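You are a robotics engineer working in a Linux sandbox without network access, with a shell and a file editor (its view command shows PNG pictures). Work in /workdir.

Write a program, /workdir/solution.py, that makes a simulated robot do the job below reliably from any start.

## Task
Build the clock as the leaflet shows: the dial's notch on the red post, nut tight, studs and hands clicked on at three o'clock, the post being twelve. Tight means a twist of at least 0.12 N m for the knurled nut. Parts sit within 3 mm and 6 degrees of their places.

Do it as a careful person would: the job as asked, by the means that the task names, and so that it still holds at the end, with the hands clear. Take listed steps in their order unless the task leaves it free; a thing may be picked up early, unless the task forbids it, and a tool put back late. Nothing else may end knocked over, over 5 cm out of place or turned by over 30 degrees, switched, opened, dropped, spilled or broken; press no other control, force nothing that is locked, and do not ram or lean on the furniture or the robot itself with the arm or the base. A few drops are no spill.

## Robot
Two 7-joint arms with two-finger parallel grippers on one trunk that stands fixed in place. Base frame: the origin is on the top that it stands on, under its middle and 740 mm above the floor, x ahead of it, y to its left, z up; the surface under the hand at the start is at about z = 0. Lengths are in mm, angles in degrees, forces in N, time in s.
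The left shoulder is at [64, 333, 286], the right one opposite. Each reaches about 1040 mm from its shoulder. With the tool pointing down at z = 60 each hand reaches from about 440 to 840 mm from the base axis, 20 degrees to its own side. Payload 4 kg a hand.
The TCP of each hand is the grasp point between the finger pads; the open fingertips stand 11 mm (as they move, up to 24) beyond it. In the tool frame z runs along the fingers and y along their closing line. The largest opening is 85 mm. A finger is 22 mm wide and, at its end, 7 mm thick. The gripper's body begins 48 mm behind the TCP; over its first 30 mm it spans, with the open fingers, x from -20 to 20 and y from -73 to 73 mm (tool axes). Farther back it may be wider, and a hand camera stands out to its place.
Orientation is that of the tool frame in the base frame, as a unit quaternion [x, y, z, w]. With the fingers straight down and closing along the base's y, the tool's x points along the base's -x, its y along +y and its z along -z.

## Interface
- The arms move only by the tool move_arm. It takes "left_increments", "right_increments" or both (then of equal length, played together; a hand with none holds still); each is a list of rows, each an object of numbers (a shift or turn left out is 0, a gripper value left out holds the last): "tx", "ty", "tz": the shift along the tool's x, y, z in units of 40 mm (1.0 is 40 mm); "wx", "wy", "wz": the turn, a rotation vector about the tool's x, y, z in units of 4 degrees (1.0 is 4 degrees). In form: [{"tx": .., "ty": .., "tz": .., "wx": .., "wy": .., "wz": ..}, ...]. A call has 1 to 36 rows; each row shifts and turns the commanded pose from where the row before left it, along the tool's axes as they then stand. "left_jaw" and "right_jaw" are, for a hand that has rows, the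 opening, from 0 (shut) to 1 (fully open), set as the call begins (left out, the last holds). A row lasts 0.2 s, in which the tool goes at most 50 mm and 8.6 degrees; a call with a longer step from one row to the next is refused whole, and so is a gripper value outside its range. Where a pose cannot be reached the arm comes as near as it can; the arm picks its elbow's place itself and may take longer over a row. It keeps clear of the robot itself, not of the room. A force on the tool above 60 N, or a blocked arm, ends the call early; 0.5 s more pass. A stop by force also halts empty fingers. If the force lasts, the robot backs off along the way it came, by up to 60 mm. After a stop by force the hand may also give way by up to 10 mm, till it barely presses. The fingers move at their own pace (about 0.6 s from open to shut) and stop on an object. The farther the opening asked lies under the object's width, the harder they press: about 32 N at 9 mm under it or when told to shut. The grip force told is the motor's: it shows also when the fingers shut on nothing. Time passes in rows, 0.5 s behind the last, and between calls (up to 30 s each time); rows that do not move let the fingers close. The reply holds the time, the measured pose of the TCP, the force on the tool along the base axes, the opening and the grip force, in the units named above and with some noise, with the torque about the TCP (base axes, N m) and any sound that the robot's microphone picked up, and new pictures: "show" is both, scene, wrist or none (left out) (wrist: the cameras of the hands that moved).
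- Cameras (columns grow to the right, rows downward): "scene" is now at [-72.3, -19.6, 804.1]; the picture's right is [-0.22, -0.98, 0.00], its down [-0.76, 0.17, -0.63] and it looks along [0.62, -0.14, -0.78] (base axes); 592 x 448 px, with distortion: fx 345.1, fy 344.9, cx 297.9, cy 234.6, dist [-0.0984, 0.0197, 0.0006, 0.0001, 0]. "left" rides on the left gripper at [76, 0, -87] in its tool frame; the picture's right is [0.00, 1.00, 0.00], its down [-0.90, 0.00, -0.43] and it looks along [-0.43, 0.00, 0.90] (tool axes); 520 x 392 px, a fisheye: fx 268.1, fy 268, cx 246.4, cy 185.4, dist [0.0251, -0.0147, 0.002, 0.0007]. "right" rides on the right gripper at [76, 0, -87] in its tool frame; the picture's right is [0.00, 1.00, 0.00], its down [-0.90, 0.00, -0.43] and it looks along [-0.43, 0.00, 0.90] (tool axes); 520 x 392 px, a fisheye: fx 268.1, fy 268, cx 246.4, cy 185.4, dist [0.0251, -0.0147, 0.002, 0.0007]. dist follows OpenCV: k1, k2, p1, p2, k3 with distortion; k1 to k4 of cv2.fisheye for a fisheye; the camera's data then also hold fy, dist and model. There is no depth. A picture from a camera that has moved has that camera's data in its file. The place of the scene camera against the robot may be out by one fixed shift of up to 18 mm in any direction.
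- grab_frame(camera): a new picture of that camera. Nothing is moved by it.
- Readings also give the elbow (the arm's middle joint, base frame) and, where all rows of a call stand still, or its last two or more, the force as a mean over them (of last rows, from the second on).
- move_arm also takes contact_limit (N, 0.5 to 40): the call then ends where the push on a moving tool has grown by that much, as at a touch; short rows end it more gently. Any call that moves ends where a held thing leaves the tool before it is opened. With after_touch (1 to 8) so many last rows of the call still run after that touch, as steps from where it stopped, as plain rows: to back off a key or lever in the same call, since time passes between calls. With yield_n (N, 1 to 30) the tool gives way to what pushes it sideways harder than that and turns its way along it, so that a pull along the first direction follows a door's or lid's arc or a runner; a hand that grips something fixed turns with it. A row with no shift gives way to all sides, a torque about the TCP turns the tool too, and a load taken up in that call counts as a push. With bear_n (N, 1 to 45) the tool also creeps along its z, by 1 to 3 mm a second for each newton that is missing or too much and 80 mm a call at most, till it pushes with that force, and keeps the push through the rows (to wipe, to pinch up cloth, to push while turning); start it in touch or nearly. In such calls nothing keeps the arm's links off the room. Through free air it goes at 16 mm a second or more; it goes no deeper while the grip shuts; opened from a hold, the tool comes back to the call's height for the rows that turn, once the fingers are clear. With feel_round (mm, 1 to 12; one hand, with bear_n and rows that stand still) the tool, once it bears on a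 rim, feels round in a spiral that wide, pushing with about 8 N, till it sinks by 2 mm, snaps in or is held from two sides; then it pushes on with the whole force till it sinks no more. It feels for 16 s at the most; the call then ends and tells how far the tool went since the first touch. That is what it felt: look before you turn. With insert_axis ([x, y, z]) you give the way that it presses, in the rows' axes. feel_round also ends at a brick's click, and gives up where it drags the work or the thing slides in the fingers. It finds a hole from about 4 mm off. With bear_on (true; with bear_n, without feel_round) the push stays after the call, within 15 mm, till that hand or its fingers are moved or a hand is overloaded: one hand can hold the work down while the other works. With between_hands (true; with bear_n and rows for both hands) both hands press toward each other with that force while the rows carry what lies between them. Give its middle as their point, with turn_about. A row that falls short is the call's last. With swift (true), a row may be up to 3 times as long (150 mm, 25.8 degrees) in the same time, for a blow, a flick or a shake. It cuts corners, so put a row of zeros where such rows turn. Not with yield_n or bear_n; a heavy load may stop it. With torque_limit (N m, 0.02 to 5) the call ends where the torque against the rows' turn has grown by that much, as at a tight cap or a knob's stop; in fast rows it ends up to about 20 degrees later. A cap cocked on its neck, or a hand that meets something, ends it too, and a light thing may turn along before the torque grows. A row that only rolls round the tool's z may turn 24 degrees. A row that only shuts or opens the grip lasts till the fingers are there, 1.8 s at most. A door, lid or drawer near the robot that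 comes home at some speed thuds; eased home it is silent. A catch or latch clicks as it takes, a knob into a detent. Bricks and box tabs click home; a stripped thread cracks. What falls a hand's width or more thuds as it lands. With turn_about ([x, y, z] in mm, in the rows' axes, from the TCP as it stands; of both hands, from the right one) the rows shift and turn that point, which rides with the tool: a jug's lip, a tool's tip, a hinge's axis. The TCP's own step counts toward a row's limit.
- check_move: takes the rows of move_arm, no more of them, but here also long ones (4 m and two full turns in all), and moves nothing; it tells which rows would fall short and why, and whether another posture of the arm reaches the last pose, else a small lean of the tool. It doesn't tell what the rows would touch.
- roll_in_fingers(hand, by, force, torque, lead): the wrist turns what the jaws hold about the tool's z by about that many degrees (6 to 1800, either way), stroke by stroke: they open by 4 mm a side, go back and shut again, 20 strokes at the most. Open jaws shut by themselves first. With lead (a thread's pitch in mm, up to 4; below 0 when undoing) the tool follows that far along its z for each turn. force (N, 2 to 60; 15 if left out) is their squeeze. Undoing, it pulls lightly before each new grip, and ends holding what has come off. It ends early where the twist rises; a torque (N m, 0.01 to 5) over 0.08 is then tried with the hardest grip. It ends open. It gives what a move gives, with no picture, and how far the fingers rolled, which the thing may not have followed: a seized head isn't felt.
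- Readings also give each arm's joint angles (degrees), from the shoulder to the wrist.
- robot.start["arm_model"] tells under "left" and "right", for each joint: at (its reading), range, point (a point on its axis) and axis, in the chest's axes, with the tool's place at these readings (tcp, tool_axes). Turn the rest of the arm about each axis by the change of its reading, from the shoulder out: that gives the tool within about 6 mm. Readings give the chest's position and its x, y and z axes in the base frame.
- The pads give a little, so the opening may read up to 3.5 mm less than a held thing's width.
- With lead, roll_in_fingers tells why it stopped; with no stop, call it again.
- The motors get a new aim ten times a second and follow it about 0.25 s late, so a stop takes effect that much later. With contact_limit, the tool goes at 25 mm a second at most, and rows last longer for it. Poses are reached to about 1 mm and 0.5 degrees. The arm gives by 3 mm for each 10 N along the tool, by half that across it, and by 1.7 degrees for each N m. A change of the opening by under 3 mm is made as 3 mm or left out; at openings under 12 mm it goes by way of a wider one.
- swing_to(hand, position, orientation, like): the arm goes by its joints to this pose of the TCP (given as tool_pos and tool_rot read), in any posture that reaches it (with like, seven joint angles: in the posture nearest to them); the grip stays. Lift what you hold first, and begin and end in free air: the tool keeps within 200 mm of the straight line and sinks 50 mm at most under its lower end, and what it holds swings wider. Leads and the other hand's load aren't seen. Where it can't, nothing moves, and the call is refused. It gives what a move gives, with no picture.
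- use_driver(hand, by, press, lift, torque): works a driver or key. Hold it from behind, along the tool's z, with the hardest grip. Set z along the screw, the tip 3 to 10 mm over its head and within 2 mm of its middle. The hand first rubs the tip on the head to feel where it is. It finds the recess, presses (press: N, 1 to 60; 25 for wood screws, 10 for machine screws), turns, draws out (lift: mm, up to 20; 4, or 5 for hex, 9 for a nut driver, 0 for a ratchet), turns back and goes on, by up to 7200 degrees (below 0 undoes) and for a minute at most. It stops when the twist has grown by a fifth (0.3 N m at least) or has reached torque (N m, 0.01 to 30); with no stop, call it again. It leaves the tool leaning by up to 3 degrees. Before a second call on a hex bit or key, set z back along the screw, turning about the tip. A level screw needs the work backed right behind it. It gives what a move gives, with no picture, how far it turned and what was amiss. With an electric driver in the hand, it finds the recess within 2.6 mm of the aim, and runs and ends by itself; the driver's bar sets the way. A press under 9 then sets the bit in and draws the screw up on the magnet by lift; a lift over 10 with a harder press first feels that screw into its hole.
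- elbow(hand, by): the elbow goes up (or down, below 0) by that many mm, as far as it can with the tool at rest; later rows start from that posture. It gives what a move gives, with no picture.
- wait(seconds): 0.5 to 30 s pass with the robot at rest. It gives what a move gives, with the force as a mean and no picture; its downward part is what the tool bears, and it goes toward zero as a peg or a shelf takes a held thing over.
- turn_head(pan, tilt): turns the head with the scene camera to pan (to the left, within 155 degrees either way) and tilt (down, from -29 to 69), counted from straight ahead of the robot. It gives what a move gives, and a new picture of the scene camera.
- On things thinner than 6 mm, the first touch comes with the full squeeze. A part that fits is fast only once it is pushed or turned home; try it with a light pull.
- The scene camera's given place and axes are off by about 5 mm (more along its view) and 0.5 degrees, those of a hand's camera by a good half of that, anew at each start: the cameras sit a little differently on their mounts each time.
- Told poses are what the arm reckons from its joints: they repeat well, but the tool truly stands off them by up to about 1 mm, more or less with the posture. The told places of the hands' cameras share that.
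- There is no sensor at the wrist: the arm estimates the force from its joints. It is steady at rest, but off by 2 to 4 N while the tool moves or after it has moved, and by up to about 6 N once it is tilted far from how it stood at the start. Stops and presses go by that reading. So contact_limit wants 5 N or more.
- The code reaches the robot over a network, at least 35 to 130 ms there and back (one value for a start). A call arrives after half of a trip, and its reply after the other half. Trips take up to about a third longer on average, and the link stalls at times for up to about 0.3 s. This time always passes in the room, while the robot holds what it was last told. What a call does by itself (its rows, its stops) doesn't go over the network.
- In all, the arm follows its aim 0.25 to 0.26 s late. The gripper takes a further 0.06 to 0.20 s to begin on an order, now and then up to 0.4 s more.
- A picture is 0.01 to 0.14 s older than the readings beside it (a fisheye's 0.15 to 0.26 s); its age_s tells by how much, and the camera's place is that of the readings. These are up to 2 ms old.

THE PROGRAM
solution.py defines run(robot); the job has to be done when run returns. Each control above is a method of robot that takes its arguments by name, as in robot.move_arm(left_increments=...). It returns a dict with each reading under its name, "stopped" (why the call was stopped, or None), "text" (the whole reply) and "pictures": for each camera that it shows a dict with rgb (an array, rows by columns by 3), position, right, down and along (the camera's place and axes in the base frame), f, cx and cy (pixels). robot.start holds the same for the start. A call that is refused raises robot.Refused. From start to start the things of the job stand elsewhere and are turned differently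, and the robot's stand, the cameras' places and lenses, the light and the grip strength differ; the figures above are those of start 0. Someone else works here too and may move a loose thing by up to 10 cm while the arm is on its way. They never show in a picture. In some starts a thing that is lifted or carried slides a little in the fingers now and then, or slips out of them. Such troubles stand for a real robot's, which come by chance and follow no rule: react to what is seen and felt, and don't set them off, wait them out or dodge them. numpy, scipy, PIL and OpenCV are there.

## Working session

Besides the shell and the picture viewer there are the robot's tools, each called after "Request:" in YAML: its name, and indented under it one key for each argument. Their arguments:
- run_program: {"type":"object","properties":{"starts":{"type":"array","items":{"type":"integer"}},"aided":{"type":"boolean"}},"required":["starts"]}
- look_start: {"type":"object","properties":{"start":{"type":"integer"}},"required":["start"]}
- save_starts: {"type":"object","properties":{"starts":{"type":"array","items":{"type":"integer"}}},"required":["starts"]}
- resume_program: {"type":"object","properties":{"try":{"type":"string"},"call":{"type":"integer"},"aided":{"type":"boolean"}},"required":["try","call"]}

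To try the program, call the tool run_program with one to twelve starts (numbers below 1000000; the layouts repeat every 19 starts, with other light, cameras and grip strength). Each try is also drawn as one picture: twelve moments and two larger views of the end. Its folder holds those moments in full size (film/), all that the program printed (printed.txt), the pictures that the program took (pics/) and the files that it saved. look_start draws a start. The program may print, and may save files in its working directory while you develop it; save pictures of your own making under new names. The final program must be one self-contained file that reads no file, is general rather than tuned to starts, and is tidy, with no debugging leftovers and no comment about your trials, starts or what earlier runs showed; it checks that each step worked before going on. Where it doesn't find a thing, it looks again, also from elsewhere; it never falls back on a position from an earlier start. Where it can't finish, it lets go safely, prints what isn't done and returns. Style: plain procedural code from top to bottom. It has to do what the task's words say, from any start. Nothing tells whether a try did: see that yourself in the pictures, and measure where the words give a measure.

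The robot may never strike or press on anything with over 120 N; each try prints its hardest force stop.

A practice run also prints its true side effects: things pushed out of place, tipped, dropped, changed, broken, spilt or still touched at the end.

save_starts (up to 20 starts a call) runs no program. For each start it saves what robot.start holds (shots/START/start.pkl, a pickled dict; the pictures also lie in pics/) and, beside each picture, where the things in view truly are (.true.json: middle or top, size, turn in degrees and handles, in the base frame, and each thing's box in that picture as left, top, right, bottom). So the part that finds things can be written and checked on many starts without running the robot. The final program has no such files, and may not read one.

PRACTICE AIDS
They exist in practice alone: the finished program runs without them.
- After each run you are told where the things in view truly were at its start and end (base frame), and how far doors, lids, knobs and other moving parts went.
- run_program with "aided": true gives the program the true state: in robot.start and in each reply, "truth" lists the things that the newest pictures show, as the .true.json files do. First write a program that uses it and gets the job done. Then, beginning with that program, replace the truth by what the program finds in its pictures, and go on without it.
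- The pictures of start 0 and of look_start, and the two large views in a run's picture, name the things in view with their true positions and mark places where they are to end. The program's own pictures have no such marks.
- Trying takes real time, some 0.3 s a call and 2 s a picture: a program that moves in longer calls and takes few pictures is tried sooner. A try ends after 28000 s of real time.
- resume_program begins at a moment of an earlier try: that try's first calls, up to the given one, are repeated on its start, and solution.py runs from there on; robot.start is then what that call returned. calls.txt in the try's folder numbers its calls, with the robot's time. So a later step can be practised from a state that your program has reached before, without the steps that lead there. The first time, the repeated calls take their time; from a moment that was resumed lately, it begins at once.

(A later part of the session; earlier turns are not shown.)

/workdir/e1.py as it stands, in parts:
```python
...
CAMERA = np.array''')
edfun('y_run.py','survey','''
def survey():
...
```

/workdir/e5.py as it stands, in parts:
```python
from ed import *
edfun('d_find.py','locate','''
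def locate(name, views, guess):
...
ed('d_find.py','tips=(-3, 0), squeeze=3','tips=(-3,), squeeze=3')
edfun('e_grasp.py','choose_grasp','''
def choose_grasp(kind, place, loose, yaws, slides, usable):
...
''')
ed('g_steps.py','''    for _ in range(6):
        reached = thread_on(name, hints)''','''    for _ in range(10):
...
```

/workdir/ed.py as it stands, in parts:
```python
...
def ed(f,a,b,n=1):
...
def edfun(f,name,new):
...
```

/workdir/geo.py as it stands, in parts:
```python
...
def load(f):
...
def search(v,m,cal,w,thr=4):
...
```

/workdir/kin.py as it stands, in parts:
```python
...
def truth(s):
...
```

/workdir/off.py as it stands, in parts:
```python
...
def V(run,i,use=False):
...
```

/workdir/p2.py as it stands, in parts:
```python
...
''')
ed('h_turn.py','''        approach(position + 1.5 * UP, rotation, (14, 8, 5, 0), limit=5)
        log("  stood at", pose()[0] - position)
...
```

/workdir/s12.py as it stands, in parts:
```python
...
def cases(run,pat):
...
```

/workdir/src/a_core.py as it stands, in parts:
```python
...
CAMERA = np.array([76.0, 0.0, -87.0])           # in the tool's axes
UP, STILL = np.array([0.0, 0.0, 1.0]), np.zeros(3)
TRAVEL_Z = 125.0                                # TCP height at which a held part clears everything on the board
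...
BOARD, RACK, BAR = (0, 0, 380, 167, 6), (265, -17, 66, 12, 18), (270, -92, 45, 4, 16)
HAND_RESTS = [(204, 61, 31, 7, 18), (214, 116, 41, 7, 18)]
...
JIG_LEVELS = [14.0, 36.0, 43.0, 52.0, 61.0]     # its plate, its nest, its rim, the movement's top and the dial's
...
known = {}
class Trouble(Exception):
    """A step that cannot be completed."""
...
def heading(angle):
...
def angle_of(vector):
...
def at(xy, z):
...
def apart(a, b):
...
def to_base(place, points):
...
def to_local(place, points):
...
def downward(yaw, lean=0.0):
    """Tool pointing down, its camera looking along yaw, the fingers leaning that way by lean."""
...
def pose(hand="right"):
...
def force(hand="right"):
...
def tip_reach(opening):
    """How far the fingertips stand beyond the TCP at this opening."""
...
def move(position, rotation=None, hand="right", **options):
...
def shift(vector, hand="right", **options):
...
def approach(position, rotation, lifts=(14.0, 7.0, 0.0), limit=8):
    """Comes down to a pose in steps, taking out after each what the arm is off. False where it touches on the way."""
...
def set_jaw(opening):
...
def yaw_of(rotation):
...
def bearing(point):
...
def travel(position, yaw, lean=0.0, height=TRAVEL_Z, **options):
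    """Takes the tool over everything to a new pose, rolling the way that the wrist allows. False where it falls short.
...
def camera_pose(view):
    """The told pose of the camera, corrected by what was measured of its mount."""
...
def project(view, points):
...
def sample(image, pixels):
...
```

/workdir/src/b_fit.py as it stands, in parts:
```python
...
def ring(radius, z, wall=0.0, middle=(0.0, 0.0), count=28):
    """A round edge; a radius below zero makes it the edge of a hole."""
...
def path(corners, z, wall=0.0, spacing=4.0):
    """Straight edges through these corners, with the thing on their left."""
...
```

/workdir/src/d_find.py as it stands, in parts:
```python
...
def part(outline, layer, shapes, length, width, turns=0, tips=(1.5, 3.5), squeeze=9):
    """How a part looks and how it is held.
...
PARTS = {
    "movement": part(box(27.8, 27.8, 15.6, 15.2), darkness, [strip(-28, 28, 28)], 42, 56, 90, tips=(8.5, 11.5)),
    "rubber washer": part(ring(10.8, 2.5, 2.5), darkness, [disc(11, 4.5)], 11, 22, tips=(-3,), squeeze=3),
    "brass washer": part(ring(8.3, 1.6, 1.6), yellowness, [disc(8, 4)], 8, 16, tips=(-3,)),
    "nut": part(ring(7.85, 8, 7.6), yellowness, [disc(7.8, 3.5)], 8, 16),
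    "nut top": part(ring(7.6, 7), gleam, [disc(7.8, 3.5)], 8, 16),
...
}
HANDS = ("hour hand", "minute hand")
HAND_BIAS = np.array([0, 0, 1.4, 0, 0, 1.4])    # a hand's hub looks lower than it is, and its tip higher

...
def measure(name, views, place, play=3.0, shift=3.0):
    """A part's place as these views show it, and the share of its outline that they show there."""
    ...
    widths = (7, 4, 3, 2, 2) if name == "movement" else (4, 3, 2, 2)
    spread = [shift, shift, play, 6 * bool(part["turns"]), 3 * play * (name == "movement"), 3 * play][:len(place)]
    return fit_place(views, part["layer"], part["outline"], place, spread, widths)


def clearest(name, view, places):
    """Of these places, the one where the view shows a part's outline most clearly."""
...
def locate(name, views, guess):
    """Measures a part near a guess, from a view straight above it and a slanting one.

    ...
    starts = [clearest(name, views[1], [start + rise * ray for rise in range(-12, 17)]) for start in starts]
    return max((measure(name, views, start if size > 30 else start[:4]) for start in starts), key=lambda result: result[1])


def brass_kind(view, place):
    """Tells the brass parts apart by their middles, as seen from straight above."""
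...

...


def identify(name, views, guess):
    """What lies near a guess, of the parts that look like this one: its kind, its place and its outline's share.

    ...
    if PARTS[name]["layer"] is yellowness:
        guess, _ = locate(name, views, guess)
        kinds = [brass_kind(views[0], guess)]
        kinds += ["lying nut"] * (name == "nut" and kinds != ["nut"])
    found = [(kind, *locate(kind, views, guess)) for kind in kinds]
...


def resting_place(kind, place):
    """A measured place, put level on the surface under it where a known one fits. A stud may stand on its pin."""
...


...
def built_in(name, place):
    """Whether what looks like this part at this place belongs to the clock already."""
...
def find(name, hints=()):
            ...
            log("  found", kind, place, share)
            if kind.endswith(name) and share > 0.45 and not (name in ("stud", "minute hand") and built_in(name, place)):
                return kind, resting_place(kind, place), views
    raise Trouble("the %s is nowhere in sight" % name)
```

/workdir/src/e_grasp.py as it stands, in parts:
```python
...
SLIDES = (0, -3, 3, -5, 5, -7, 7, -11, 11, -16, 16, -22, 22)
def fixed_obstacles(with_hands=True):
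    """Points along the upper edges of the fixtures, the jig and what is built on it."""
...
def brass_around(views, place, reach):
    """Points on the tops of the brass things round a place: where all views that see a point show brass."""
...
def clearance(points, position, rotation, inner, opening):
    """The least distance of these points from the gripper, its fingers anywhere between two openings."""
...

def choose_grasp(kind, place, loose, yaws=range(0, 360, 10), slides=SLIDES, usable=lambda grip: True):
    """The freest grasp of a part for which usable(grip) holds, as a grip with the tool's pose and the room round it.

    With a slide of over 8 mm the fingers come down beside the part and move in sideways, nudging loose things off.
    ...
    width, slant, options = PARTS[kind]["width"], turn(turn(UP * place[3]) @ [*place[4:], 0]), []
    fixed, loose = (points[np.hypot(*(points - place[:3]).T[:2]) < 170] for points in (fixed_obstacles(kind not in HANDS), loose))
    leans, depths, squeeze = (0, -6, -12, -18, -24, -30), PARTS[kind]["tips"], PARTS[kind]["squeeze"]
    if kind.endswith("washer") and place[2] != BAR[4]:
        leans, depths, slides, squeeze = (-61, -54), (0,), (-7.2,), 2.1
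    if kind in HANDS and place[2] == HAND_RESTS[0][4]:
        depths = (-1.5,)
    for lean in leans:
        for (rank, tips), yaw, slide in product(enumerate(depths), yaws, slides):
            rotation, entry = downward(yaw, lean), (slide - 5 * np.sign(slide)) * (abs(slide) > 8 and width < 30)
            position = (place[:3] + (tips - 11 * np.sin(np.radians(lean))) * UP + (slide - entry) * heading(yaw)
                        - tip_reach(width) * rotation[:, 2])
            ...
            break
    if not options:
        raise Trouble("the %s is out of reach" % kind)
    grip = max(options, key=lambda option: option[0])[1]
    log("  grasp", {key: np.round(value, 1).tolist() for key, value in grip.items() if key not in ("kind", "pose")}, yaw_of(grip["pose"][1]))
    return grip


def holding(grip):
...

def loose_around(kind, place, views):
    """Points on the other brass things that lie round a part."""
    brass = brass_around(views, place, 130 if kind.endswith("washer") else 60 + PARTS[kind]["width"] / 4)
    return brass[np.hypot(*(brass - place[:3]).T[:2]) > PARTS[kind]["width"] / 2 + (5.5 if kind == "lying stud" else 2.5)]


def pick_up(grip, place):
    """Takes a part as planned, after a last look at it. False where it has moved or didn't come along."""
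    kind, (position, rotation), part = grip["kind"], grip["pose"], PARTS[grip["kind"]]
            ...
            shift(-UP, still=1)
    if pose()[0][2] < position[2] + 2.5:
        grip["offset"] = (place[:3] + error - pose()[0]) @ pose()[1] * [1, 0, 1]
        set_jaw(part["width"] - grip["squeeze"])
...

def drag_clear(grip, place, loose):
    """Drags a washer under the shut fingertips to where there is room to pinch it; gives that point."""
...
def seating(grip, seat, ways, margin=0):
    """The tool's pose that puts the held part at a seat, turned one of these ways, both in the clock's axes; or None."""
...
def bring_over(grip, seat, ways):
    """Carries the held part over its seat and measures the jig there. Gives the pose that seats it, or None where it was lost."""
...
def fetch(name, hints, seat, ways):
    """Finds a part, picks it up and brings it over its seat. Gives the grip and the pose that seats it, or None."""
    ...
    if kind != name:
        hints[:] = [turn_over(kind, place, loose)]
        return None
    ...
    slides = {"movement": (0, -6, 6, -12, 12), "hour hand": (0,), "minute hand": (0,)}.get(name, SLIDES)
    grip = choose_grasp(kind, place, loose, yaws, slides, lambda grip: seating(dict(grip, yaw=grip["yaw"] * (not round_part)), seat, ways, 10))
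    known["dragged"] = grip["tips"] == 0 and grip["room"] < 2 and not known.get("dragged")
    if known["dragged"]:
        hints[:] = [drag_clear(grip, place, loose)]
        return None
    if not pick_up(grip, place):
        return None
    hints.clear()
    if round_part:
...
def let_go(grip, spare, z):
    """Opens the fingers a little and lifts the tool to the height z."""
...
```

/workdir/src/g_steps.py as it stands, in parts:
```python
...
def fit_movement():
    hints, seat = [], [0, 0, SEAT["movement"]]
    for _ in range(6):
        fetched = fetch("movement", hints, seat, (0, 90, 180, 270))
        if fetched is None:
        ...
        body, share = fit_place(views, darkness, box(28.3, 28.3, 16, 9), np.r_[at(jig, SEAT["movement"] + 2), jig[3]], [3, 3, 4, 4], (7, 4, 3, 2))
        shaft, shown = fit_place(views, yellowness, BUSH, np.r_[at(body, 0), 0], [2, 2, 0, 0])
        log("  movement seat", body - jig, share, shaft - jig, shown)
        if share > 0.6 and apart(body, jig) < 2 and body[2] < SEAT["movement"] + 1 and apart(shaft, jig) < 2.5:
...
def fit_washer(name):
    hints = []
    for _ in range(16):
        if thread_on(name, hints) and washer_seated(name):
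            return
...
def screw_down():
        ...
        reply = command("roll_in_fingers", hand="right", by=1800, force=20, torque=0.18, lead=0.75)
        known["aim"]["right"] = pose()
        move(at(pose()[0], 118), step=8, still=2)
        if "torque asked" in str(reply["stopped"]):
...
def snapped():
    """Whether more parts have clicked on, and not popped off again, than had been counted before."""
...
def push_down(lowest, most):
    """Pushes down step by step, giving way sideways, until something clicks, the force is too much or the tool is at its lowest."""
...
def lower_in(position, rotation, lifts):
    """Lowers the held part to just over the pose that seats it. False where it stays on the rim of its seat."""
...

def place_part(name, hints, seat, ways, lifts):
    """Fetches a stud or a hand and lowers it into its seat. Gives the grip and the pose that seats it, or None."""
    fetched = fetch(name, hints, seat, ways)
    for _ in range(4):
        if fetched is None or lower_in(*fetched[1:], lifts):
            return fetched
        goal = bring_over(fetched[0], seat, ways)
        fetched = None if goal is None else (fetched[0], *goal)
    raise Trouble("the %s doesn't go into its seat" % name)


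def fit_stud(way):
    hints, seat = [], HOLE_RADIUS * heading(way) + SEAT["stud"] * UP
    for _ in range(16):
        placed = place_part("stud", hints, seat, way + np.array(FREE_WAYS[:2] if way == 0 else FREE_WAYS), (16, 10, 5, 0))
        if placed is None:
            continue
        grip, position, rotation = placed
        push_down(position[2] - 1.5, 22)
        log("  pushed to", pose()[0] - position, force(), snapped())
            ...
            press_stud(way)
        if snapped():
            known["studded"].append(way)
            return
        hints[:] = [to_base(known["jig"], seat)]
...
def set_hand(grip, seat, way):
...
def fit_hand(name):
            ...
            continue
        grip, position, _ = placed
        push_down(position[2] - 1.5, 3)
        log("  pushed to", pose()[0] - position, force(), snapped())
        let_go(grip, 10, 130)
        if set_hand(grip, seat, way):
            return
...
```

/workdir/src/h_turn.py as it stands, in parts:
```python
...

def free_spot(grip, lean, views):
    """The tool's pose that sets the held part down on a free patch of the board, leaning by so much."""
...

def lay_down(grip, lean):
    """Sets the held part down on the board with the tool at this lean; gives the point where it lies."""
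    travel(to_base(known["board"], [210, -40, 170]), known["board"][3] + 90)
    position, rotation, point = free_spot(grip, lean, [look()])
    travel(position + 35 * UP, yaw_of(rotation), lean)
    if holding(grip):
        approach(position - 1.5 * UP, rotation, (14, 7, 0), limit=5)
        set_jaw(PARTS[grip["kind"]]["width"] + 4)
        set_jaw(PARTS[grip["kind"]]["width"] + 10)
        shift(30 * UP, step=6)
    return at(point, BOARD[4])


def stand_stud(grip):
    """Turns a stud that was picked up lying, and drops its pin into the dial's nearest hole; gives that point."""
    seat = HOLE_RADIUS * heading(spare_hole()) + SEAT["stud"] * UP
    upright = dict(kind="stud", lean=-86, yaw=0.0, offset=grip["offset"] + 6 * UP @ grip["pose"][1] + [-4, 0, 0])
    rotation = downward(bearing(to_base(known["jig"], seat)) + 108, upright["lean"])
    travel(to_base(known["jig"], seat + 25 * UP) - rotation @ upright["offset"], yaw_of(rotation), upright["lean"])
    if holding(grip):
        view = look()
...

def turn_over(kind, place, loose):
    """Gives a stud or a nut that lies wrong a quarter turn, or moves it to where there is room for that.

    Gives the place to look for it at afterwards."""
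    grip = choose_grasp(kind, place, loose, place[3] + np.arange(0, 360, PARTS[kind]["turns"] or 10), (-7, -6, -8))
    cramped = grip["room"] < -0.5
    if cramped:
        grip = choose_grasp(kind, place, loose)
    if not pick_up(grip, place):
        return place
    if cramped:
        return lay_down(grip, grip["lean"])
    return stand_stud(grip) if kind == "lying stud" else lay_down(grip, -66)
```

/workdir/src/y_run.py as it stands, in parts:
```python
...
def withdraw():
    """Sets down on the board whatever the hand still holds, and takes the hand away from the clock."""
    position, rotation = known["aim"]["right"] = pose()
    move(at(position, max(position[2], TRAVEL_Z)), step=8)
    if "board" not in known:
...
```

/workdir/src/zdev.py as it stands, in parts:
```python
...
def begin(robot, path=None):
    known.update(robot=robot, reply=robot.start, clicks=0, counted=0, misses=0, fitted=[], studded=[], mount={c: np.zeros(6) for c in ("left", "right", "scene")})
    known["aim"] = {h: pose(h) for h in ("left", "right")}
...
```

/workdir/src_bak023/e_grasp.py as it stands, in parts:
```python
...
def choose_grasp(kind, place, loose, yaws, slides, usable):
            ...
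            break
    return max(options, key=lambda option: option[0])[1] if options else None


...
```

```bash
cd /workdir && python - <<'EOF'
import pickle,numpy as np
F=pickle.load(open('v/studs.pkl','rb'))
lab=lambda f:'up' if f[3]<20 else 'pin' if f[3]>160 else 'lying'
for f in F:
    k={'stud':'up','pin-up stud':'pin','lying stud':'lying'}[f[2]]
    d=f[8]-f[10]
    if k!=lab(f) or (lab(f)=='up' and (d<0.2 or f[5]<0.965)) or (lab(f)=='pin' and (d>0 or f[5]>0.92)) or (lab(f)=='lying' and (f[6]<0.07)): print(f[0],f[1],lab(f),k,f[3],f[4],np.round(f[5:],3),round(d,2))
EOF
```

```text
023_start43 56 lying lying 90.0 67.0 [1.1740e+00 5.8000e-02 6.4571e+01 4.1100e-01 6.7533e+01 3.7500e-01] 0.04
023_start43 70 up up 0.0 13.0 [1.0150e+00 7.0000e-03 1.0948e+01 8.0400e-01 7.1740e+00 6.7900e-01] 0.12
023_start43 76 up up 0.0 13.0 [9.850e-01 5.000e-03 9.919e+00 7.140e-01 6.637e+00 5.180e-01] 0.2
023_start44 50 pin pin 180.0 13.0 [0.891 0.013 7.921 0.714 5.289 0.696] 0.02
023_start47 39 up lying 0.0 7.0 [0.995 0.016 4.849 1.    2.363 0.518] 0.48
023_start47 41 up lying 0.0 13.0 [1.0050e+00 9.0000e-03 1.1057e+01 9.4600e-01 7.7350e+00 7.3200e-01] 0.21
023_start47 45 up lying 0.0 13.0 [9.8400e-01 7.0000e-03 1.1609e+01 9.2900e-01 8.6180e+00 4.2900e-01] 0.5
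023_start47 48 pin lying 180.0 13.0 [0.89  0.015 8.654 0.571 5.354 0.732] -0.16
023_start52 57 up up 0.0 13.0 [9.630e-01 7.000e-03 9.992e+00 9.110e-01 6.994e+00 5.180e-01] 0.39
023_start52 69 up up 0.0 13.0 [9.6400e-01 6.0000e-03 1.0355e+01 8.9300e-01 7.3570e+00 4.8200e-01] 0.41
033_start59 84 up lying 0.0 13.0 [ 0.99   0.013 11.04   0.786  8.001  0.464] 0.32
033_start61 76 pin up 180.0 13.0 [0.871 0.017 8.503 0.607 5.338 0.714] -0.11
033_start61 78 up lying 0.0 13.0 [9.7600e-01 1.0000e-02 1.1442e+01 8.5700e-01 8.0730e+00 4.2900e-01] 0.43
033_start61 90 up lying 0.0 13.0 [9.8700e-01 9.0000e-03 1.1341e+01 1.0000e+00 7.8900e+00 5.3600e-01] 0.46
036_start62 61 up up 0.0 13.0 [9.640e-01 1.000e-02 1.036e+01 8.040e-01 7.163e+00 4.640e-01] 0.34
036_start69 74 lying up 47.0 11.0 [1.194 0.036 7.672 0.536 4.438 0.589] -0.05
036_start69 79 lying lying 57.0 66.0 [1.0610e+00 5.6000e-02 6.0265e+01 5.7100e-01 5.7613e+01 4.8200e-01] 0.09
036_start69 83 pin pin 180.0 68.0 [9.3000e-01 3.3000e-02 6.2991e+01 8.3900e-01 6.1605e+01 5.5400e-01] 0.29
036_start71 49 up up 0.0 13.0 [9.6000e-01 8.0000e-03 1.0998e+01 7.8600e-01 8.2110e+00 4.2900e-01] 0.36
036_start72 48 up up 0.0 13.0 [0.964 0.011 9.759 0.857 7.28  0.429] 0.43
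044_start87 60 pin pin 180.0 13.0 [0.933 0.009 6.053 0.518 4.922 0.714] -0.2
044_start88 50 pin up 180.0 13.0 [0.938 0.012 7.355 0.536 7.318 0.643] -0.11
044_start88 55 pin pin 180.0 68.0 [9.2600e-01 4.4000e-02 6.2237e+01 7.5000e-01 6.0149e+01 4.4600e-01] 0.3
044_start92 68 up up 0.0 19.0 [9.6300e-01 7.0000e-03 1.8305e+01 9.4600e-01 1.5724e+01 3.9300e-01] 0.55
044_start95 68 up up 0.0 13.0 [9.8000e-01 6.0000e-03 1.0684e+01 6.7900e-01 7.5670e+00 6.7900e-01] 0.0
```

```bash
cd /workdir && cp -r src src_bak046 && python - <<'EOF'
from ed import *
# ---- perception
ed('d_find.py','''HANDS = ("hour hand", "minute hand")
''','''HANDS, WASHERS = ("hour hand", "minute hand"), ("rubber washer", "brass washer")
COLLAR = 3.5                                    # how far a hand's hub stands out under its blade
PARTS.update({"propped " + name: PARTS[name] for name in HANDS + WASHERS})
PARTS.update({"upturned " + name: dict(PARTS[name], outline=PARTS[name]["outline"] - [0, 0, COLLAR, 0, 0]) for name in HANDS})
''')
ed('d_find.py','3 * play * (name == "movement"), 3 * play]','3 * play * (not name.endswith("hand")), 3 * play]')
ed('d_find.py','''    return max((measure(name, views, start if size > 30 else start[:4]) for start in starts), key=lambda result: result[1])
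''','''    place, share = max((measure(name, views, start if size > 30 else start[:4]) for start in starts), key=lambda result: result[1])
    if name in WASHERS and share < 0.7:
        starts = [clearest(name, views[1], [np.r_[place, 32 * heading(way)[:2]] + rise * ray for rise in range(-8, 11)]) for way in range(0, 360, 45)]
        leaning = max((measure(name, views, start, 5.0) for start in starts), key=lambda result: result[1])
        if leaning[1] > share + 0.2:
            return leaning
    return place, share
''')
edfun('d_find.py','brass_kind','''
def brass_kinds(view, place):
    """What a brass part may be, by its middle as seen from straight above."""
    def rings(layer, *radii):
        image = layer(view)
        return [sample(image, project(view, to_base(place, ring(radius, 6)[:, :3]))) for radius in radii]

    middle, face, ground = (np.median(values) for values in rings(yellowness, 1.5, 4.8, 11))
    pin, head, outside = rings(brightness, 1.8, 3.7, 11)
    if middle - ground < 0.75 * (face - ground):
        return ["nut" if pin.mean() < 0.8 * np.median(outside) else "brass washer"]
    shade = pin.mean() / head.mean()
    if head.std() > 0.05 * head.mean() or shade > 1.08:
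        return ["lying stud"]
    return ["pin-up stud"] * bool(shade < 0.962) + ["stud"] * bool(shade > 0.936)
''')
ed('d_find.py','''        guess, _ = locate(name, views, guess)
        kinds = [brass_kind(views[0], guess)]
''','''        guess = locate(name, views, guess)[0][:4]
        kinds = brass_kinds(views[0], guess)
''')
edfun('d_find.py','resting_place','''
def levels_under(place):
    """The heights of the surfaces that a part may lie on at this place."""
    u, v, _ = to_local(known["board"], place[:3])
    levels = [top for x, y, half_x, half_y, top in [BOARD, RACK, BAR] + HAND_RESTS if abs(u - x) < half_x + 4 and abs(v - y) < half_y + 4]
    return levels + [0] * bool(abs(u) > BOARD[2] - 4 or abs(v) > BOARD[3] - 4) + JIG_LEVELS * (apart(place, known["jig"]) < 125)


def how_hand_lies(name, place):
    """Tells by its height whether a hand lies on its rest, on its hub, on its back or propped on something."""
    place = place + HAND_BIAS
    level = min(levels_under(place), key=lambda level: abs(level - COLLAR / 2 - place[2]))
    rise, flat = place[2] - level, np.r_[place[:2], level, place[3], 0, 0]
    if level == HAND_RESTS[0][4] and abs(rise) < 3 and abs(place[5]) < 4:
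        return name, flat
    if abs(rise + COLLAR / 2) > 4 or not -3 < place[5] < 8:
        return "propped " + name, place
    return ("upturned " + name, flat) if rise < -COLLAR / 2 else (name, flat + [0, 0, 0.4, 0, 0, place[5]])


def how_it_lies(kind, place):
    """A measured part's kind and its place, put level on the surface under it where one fits. A stud may stand on its pin."""
    if kind in HANDS:
        return how_hand_lies(kind, place)
    place = np.r_[place, 0, 0][:6]
    if np.hypot(*place[4:]) > (12 if kind in WASHERS else 4.5):
        return "propped " * (kind in WASHERS) + kind, place
    levels, z = levels_under(place), place[2] + 0.8
    level = min(levels + [level + 5 for level in levels if kind == "stud"], key=lambda level: abs(level - z))
    return kind, np.r_[place[:2], level if abs(level - z) < (12 if kind in WASHERS else 3) else z, place[3], 0, 0]
''')
ed('d_find.py','''            if kind.endswith(name) and share > 0.45 and not (name in ("stud", "minute hand") and built_in(name, place)):
                return kind, resting_place(kind, place), views''','''            if kind.endswith(name) and share > (0.4 if name == "stud" else 0.45) and not (name in ("stud", "minute hand") and built_in(name, place)):
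                return (*how_it_lies(kind, place), views)''')
# ---- grasping
ed('e_grasp.py','''def choose_grasp(kind, place, loose, yaws=range(0, 360, 10), slides=SLIDES, usable=lambda grip: True):
    """The freest grasp of a part for which usable(grip) holds, as a grip with the tool's pose and the room round it.
''','''def choose_grasp(kind, place, loose, yaws=range(0, 360, 10), slides=SLIDES, leans=range(0, -31, -6), usable=lambda grip: True):
    """The freest grasp of a part for which usable(grip) holds, as a grip with the tool's pose and the room round it; or None.
''')
ed('e_grasp.py','''    fixed, loose = (points[np.hypot(*(points - place[:3]).T[:2]) < 170] for points in (fixed_obstacles(kind not in HANDS), loose))
    leans, depths, squeeze = (0, -6, -12, -18, -24, -30), PARTS[kind]["tips"], PARTS[kind]["squeeze"]
    if kind.endswith("washer") and place[2] != BAR[4]:
        leans, depths, slides, squeeze = (-61, -54), (0,), (-7.2,), 2.1
    if kind in HANDS and place[2] == HAND_RESTS[0][4]:
        depths = (-1.5,)
''','''    on_rest = kind in HANDS and place[2] == HAND_RESTS[0][4]
    fixed, loose = (points[np.hypot(*(points - place[:3]).T[:2]) < 170] for points in (fixed_obstacles(not on_rest), loose))
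    depths, squeeze = (-1.5,) if on_rest else PARTS[kind]["tips"], PARTS[kind]["squeeze"]
    if kind in WASHERS and place[2] != BAR[4]:
        leans, depths, slides, squeeze = (-61, -54), (0,), (-7.2,), 2.1
''')
ed('e_grasp.py','(tips - 11 * np.sin(np.radians(lean))) * UP','(tips + 11 * np.sin(np.radians(abs(lean)))) * UP')
ed('e_grasp.py','''    if not options:
        raise Trouble("the %s is out of reach" % kind)
    grip = max(options, key=lambda option: option[0])[1]
    log("  grasp", {key: np.round(value, 1).tolist() for key, value in grip.items() if key not in ("kind", "pose")}, yaw_of(grip["pose"][1]))
    return grip
''','''    return max(options, key=lambda option: option[0])[1] if options else None
''')
edfun('e_grasp.py','loose_around','''
def loose_around(kind, place, views):
    """Points on the other brass things that lie round a part."""
    width = PARTS[kind]["width"]
    brass = brass_around(views, place, 130 if kind.endswith("washer") else 60 + width / 4)
    own = -2.5 if kind.endswith("rubber washer") else 5.5 if kind == "lying stud" else 2.5
    return brass[np.hypot(*(brass - place[:3]).T[:2]) > width / 2 + own]
''')
ed('e_grasp.py','    if pose()[0][2] < position[2] + 2.5:\n','    if pose()[0][2] < position[2] + (4.5 if kind.startswith("propped") else 2.5):\n')
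edfun('e_grasp.py','drag_clear','''
def drag_clear(kind, place, loose):
    """Drags a washer or a hand under the shut fingertips to where it has room; gives the middle of that way."""
    points = np.vstack([fixed_obstacles(), loose])
    points = points[(points[:, 2] > min(place[2], 57) + 2) & (np.hypot(*(points - place[:3]).T[:2]) < 250)]

    def merit(stroke):
        rooms = [np.hypot(*(points - place[:3] - part * stroke).T[:2]).min(initial=50) for part in np.linspace(0.2, 1, 6)]
        edge = to_local(known["board"], place[:3] + stroke)[1] + BOARD[3] - 25
        return 3 * min(min(rooms) - PARTS[kind]["width"] / 2, 2) + rooms[-1] / 4 + min(edge, 0) - np.linalg.norm(stroke) / 20

    stroke = max((far * heading(way) for far in (25, 45, 70) for way in range(0, 360, 15)), key=merit)
    position = place[:3] + (PARTS[kind]["outline"][0, 2] + tip_reach(0)) * UP + 4 * heading(angle_of(stroke))
    yaw = max(bearing(place) + np.arange(90, 271, 15), key=lambda yaw: min(clearance(points, position, downward(yaw), 0, 0), 5)
              + min(clearance(points, position + stroke, downward(yaw), 0, 0), 5))
    log("  drag", stroke, merit(stroke), yaw)
    travel(position + 35 * UP, yaw, height=pose()[0][2], jaw=0)
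    if approach(position + 6 * UP, downward(yaw), (14, 0), limit=5):
        shift(-14 * UP, step=1, contact_limit=5)
    shift(stroke, step=4, bear_n=6)
    known["aim"]["right"] = pose()
    shift(35 * UP, step=8)
    known["lost at"] = place[:3] + stroke / 2


def take(kind, grip, place, loose):
    """Picks a part up, or drags a flat one out of a tight spot first. False where it isn't in the fingers."""
    log("  grasp", grip and ({key: np.round(value, 1).tolist() for key, value in grip.items() if key not in ("kind", "pose")}, yaw_of(grip["pose"][1])))
    if kind.endswith(WASHERS + HANDS) and (grip is None or grip["tips"] >= 0):
        tight = grip is None or not known["dragged"] and (grip["room"] < 1 or known["misses"] > 0)
        known["dragged"] = tight
        if tight:
            drag_clear(kind, place, loose)
            return False
    if grip is None:
        raise Trouble("the %s is out of reach" % kind)
    return pick_up(grip, place)
''')
ed('e_grasp.py','where it has room; gives the middle of that way."""','where it has room."""')
ed('e_grasp.py','''    grip = choose_grasp(kind, place, loose, yaws, slides, lambda grip: seating(dict(grip, yaw=grip["yaw"] * (not round_part)), seat, ways, 10))
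    known["dragged"] = grip["tips"] == 0 and grip["room"] < 2 and not known.get("dragged")
    if known["dragged"]:
        hints[:] = [drag_clear(grip, place, loose)]
        return None
    if not pick_up(grip, place):
        return None
''','''    grip = choose_grasp(kind, place, loose, yaws, slides,
                        usable=lambda grip: seating(dict(grip, yaw=grip["yaw"] * (not round_part)), seat, ways, 10))
    if not take(kind, grip, place, loose):
        return None
''')
# ---- turning over
edfun('h_turn.py','free_spot','''
def free_spot(grip, lean, rolls, middle, view):
    """The tool's pose that sets the held part down on a free patch of the board, and that patch.

    middle is the point of the part that is to come 7 mm over the board."""
    board, options = known["board"], []
    obstacles = np.vstack([fixed_obstacles(), brass_around([view], to_base(board, [230, -40, 0]), 170)[::3]])
    middle = grip["offset"] + middle @ downward(grip["yaw"], grip["lean"])
    for u, v, roll in product(range(130, 200, 15), range(-110, 21, 15), rolls):
        point = to_base(board, [u, v, BOARD[4] + 7])
        rotation = downward(bearing(point) + roll, lean)
        position = point - rotation @ middle
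        free = np.hypot(*(obstacles - point).T[:2]).min() - (40 if grip["kind"].endswith("hand") else 22)
        room = min(clearance(obstacles, position, rotation, 12, 24), free)
        options.append((min(room, 10) - abs(v + 50) / 100 - abs(roll - rolls[0]) / 30, room, position, rotation, point))
    best = max(options, key=lambda option: option[0])
    log("  free spot", best[1], to_local(board, best[4]), yaw_of(best[3]) - board[3])
    return best[2:]
''')
edfun('h_turn.py','lay_down','''
def lay_down(grip, lean):
    """Sets the held part down on the board with the tool at this lean; gives the point where it lies.

    A hand that stays level is laid so that there is room to turn it over; one that is turned is stood on its tip."""
    rolls, middle = (105, 117, 90, 75), 4 * UP
    if grip["kind"].endswith("hand") and lean == grip["lean"]:
        rolls, middle = [(255 + grip["yaw"]) % 360], np.array([20, 0, 4])
    elif grip["kind"].endswith("hand"):
        middle = np.array([PARTS[grip["kind"]]["size"] - 7.5, 0, 1])
    travel(to_base(known["board"], [210, -40, 170]), known["board"][3] + 90)
    position, rotation, point = free_spot(grip, lean, rolls, middle, look())
    travel(position + 35 * UP, yaw_of(rotation), lean)
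    if holding(grip):
        approach(position - 1.5 * UP, rotation, (14, 7, 0), limit=5)
        set_jaw(PARTS[grip["kind"]]["width"] + 4)
        set_jaw(PARTS[grip["kind"]]["width"] + 10)
        shift(30 * UP, step=6)
    return at(point, BOARD[4])
''')
edfun('h_turn.py','turn_over','''
def turn_over(kind, place, loose):
    """Takes a part that lies wrong a step towards lying right, or moves it to where there is room for that.

    A stud or a nut gets a quarter turn; a hand on its back is swung past the upright. Gives the place to look for it at afterwards."""
    if kind.endswith("washer"):
        drag_clear(kind, place, loose)
        return place
    if kind.endswith("hand"):
        grip = kind.startswith("upturned") and choose_grasp(kind, place, loose, place[3:4], (8,), (28,), lambda grip: apart(
            grip["pose"][0] + grip["pose"][1] @ CAMERA, known["jig"]) > 135)
        plain = choose_grasp(kind, place, loose, place[3] + np.array([0, 180]), (0,))
    else:
        grip = choose_grasp(kind, place, loose, place[3] + np.arange(0, 360, PARTS[kind]["turns"] or 10), (-7, -6, -8))
        plain = choose_grasp(kind, place, loose)
    turning = grip and grip["room"] > (1 if kind.endswith("hand") else -0.5)
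    if not take(kind, grip if turning else plain, place, loose):
        return place
    if not turning:
        return lay_down(plain, plain["lean"])
    return stand_stud(grip) if kind == "lying stud" else lay_down(grip, -84 if kind.endswith("hand") else -66)
''')
# ---- steps
edfun('g_steps.py','place_part','''
def place_part(name, hints, seat, ways, lifts):
    """Fetches a stud or a hand and lowers it into its seat. Gives the grip and the pose that seats it, or None.

    Where it won't go in, it is laid on the board, so that the seat and the part can be looked at afresh."""
    fetched = fetch(name, hints, seat, ways)
    for attempt in range(3):
        if fetched is None or lower_in(*fetched[1:], lifts):
            return fetched
        grip = fetched[0]
        goal = bring_over(grip, seat, ways) if attempt < 2 else None
        fetched = None if goal is None else (grip, *goal)
    shift(30 * UP, step=8)
    hints[:] = [to_base(known["jig"], seat), lay_down(grip, grip["lean"])]
    return None
''')
ed('g_steps.py','''        grip, position, _ = placed
        push_down(position[2] - 1.5, 3)
        log("  pushed to", pose()[0] - position, force(), snapped())
        let_go(grip, 10, 130)
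        if set_hand(grip, seat, way):''','''        let_go(placed[0], 10, 130)
        if set_hand(placed[0], seat, way):''')
ed('g_steps.py','''    for _ in range(6):
        placed = place_part(name''','''    for _ in range(16):
        placed = place_part(name''')
ed('g_steps.py','''        if snapped():
            return True
        if share < 0.4''','''        if snapped() and share > 0.5 and abs(error[3]) > 6:
            raise Trouble("the %s has clicked on askew" % grip["kind"])
        if snapped():
            return True
        if share < 0.4''')
ed('g_steps.py','''        grip, position, rotation = placed
        push_down(position[2] - 1.5, 22)''','''        grip, position, _ = placed
        push_down(position[2] - 1.5, 22)''')
ed('g_steps.py','shaft, shown = fit_place','shaft, _ = fit_place'); ed('g_steps.py','shaft - jig, shown)','shaft - jig)')
ed('y_run.py','''    position, rotation = known["aim"]["right"] = pose()
    move(at(position, max(position[2], TRAVEL_Z)), step=8)''','''    known["aim"]["right"] = pose()
    move(at(pose()[0], max(pose()[0][2], TRAVEL_Z)), step=8)''')
ed('y_run.py','misses=0, fitted','misses=0, dragged=False, fitted'); ed('zdev.py','misses=0, fitted','misses=0, dragged=False, fitted')
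EOF
python final.py; grep -n "resting_place\|brass_kind\b" src/*.py
cat > t6.py <<'EOF'
exec(open("s12.py").read().split("def feat")[0])
def one(c):
    run,n,kind,p,share,T=c
    vs=[V(run,n-1,True),V(run,n,True)]
    name=[k for k in ('hour hand','minute hand','rubber washer','brass washer') if kind.endswith(k)][0]
    g=np.r_[camera_pose(vs[0])[0][:2],p[2],0]
    k,q,s=identify(name,vs,g); k2,q2=how_it_lies(k,q)
    T=[t for t in T if t[0]==k and apart(t[1],q)<35]
    return '%s %d %-20s share %.2f (was %.2f) z %.1f tilt %s -> z %.1f | truth %s'%(run[-11:],n,k2,s,share,q[2],q[4:].round(0),q2[2],T and (T[0][1][2],T[0][3]))
if __name__=='__main__':
    C=[c for run in sorted(glob.glob('/workdir/runs/0[234][0-9]_start*')) if os.path.exists(run+'/truth.txt') and os.path.exists(run+'/log.txt') and run[-13:]>'s/023' for c in cases(run,sys.argv[1])]
    with Pool(2) as p: F=p.map(one,C)
    print(len(F))
    for f in F:
        if not (re.search(sys.argv[2],f)): print(f)
EOF
time python t6.py hand '\d (hour|minute) hand +share 0.[789].*-> z 18.0 . truth \(np.float64\(21.0\), 0.0'  | sed 's/np.float64//'
```

```text
unused top: set()
1621 lines; longest 169
93
023_start51 83 minute hand          share 0.85 (was 0.86) z 19.6 tilt [0. 2.] -> z 18.0 | truth ((23.0), 5.0)
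023_start51 89 propped minute hand  share 0.58 (was 0.40) z 77.3 tilt [ 0. 19.] -> z 78.7 | truth ((75.0), 21.0)
023_start51 93 upturned hour hand   share 0.14 (was 0.08) z 55.1 tilt [ 0. -0.] -> z 61.0 | truth []
023_start51 96 propped hour hand    share 0.27 (was 0.22) z 14.0 tilt [ 0. 23.] -> z 15.4 | truth []
023_start51 98 propped hour hand    share 0.19 (was 0.14) z -16.8 tilt [ 0. -3.] -> z -15.4 | truth []
023_start54 86 propped hour hand    share 0.78 (was 0.76) z 71.2 tilt [ 0. -2.] -> z 72.6 | truth ((76.0), 0.0)
036_start62 85 propped hour hand    share 0.83 (was 0.83) z 70.7 tilt [ 0. -3.] -> z 72.1 | truth ((76.0), 0.0)
036_start62 93 propped hour hand    share 0.81 (was 0.81) z 69.9 tilt [ 0. -3.] -> z 71.3 | truth ((74.0), 0.0)
036_start62 95 propped hour hand    share 0.82 (was 0.39) z 70.5 tilt [ 0. -2.] -> z 71.9 | truth ((74.0), 0.0)
036_start62 97 propped hour hand    share 0.78 (was 0.42) z 70.5 tilt [ 0. -0.] -> z 71.9 | truth ((74.0), 0.0)
036_start63 89 propped hour hand    share 0.87 (was 0.86) z 71.9 tilt [ 0. -1.] -> z 73.3 | truth ((74.0), 0.0)
036_start63 91 propped hour hand    share 0.78 (was 0.38) z 71.1 tilt [ 0. -0.] -> z 72.5 | truth ((74.0), 0.0)
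036_start63 93 upturned hour hand   share 0.36 (was 0.30) z 57.1 tilt [ 0. -1.] -> z 61.0 | truth []
036_start64 81 propped hour hand    share 0.87 (was 0.87) z 70.4 tilt [ 0. -1.] -> z 71.8 | truth ((74.0), 0.0)
036_start64 83 propped hour hand    share 0.80 (was 0.43) z 70.7 tilt [ 0. -2.] -> z 72.1 | truth ((74.0), 0.0)
044_start91 84 upturned hour hand   share 0.91 (was 0.90) z 1.1 tilt [0. 0.] -> z 6.0 | truth ((9.0), 180.0)
044_start91 87 upturned hour hand   share 0.89 (was 0.89) z 2.7 tilt [0. 1.] -> z 6.0 | truth ((9.0), 180.0)
044_start91 90 upturned hour hand   share 0.97 (was 0.97) z 2.4 tilt [ 0. -0.] -> z 6.0 | truth ((9.0), 180.0)
044_start91 93 upturned hour hand   share 0.91 (was 0.91) z 2.6 tilt [ 0. -1.] -> z 6.0 | truth ((9.0), 180.0)
044_start91 96 upturned hour hand   share 0.93 (was 0.93) z 2.5 tilt [0. 0.] -> z 6.0 | truth ((9.0), 180.0)
045_start86 87 propped minute hand  share 0.27 (was 0.25) z 67.4 tilt [ 0. 15.] -> z 68.8 | truth []
045_start86 89 propped hour hand    share 0.32 (was 0.33) z 52.2 tilt [  0. -13.] -> z 53.6 | truth []
045_start86 91 propped minute hand  share 0.82 (was 0.83) z 7.1 tilt [  0. -12.] -> z 8.5 | truth ((16.0), 25.0)
045_start86 94 propped minute hand  share 0.80 (was 0.81) z 7.6 tilt [  0. -16.] -> z 9.0 | truth ((16.0), 25.0)
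045_start86 97 propped minute hand  share 0.81 (was 0.81) z 6.6 tilt [  0. -10.] -> z 8.0 | truth ((16.0), 25.0)
045_start86 100 propped minute hand  share 0.65 (was 0.65) z 6.4 tilt [  0. -12.] -> z 7.8 | truth ((16.0), 25.0)
045_start86 103 propped minute hand  share 0.78 (was 0.79) z 7.9 tilt [  0. -15.] -> z 9.3 | truth ((16.0), 25.0)
real	2m10.983s
user	4m10.339s
sys	0m0.386s
```

```bash
cd /workdir; ls; wc -l src/*; ls runs | tail -20
```

```text
b1.py
build.py
cal0.npy
d1.py
drop.py
e1.py
e10.py
e11.py
e12.py
e2.py
e3.py
e4.py
e5.py
e6.py
e7.py
e8.py
e9.py
ed.py
el.py
final.py
full.py
geo.py
h1.py
h2.py
h3.py
h4.py
ih.py
ih2.py
k1.py
kin.py
lg.sh
lg2.sh
lg3.sh
lib0.py
m1.py
m2.py
m3.py
m4.py
m5.py
mont.py
mounts.pkl
mv.py
off.py
p1.py
p2.py
pics
probe.py
runs
s1.py
s10.py
s11.py
s12.py
s2.py
s3.py
s4.py
s5.py
s6.py
s7.py
s8.py
s9.py
shots
sol_038.py
solution.py
src
src_bak023
src_bak046
src_old
start0
t1.py
t2.py
t3.py
t4.py
t5.py
t6.py
v
x1.py
x2.py
x3.py
x4.py
x5.py
y1.py
y2.py
z.py
z2.py
  351 src/a_core.py
  125 src/b_fit.py
  136 src/c_jig.py
  225 src/d_find.py
  243 src/e_grasp.py
  167 src/f_dial.py
  266 src/g_steps.py
   86 src/h_turn.py
   49 src/y_run.py
   45 src/zdev.py
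 1693 total
039_start76
039_start78
040_start78
041_start78
042_start78
043_start76
044_start83
044_start84
044_start86
044_start87
044_start88
044_start89
044_start90
044_start91
044_start92
044_start93
044_start94
044_start95
045_start86
046_start86
```

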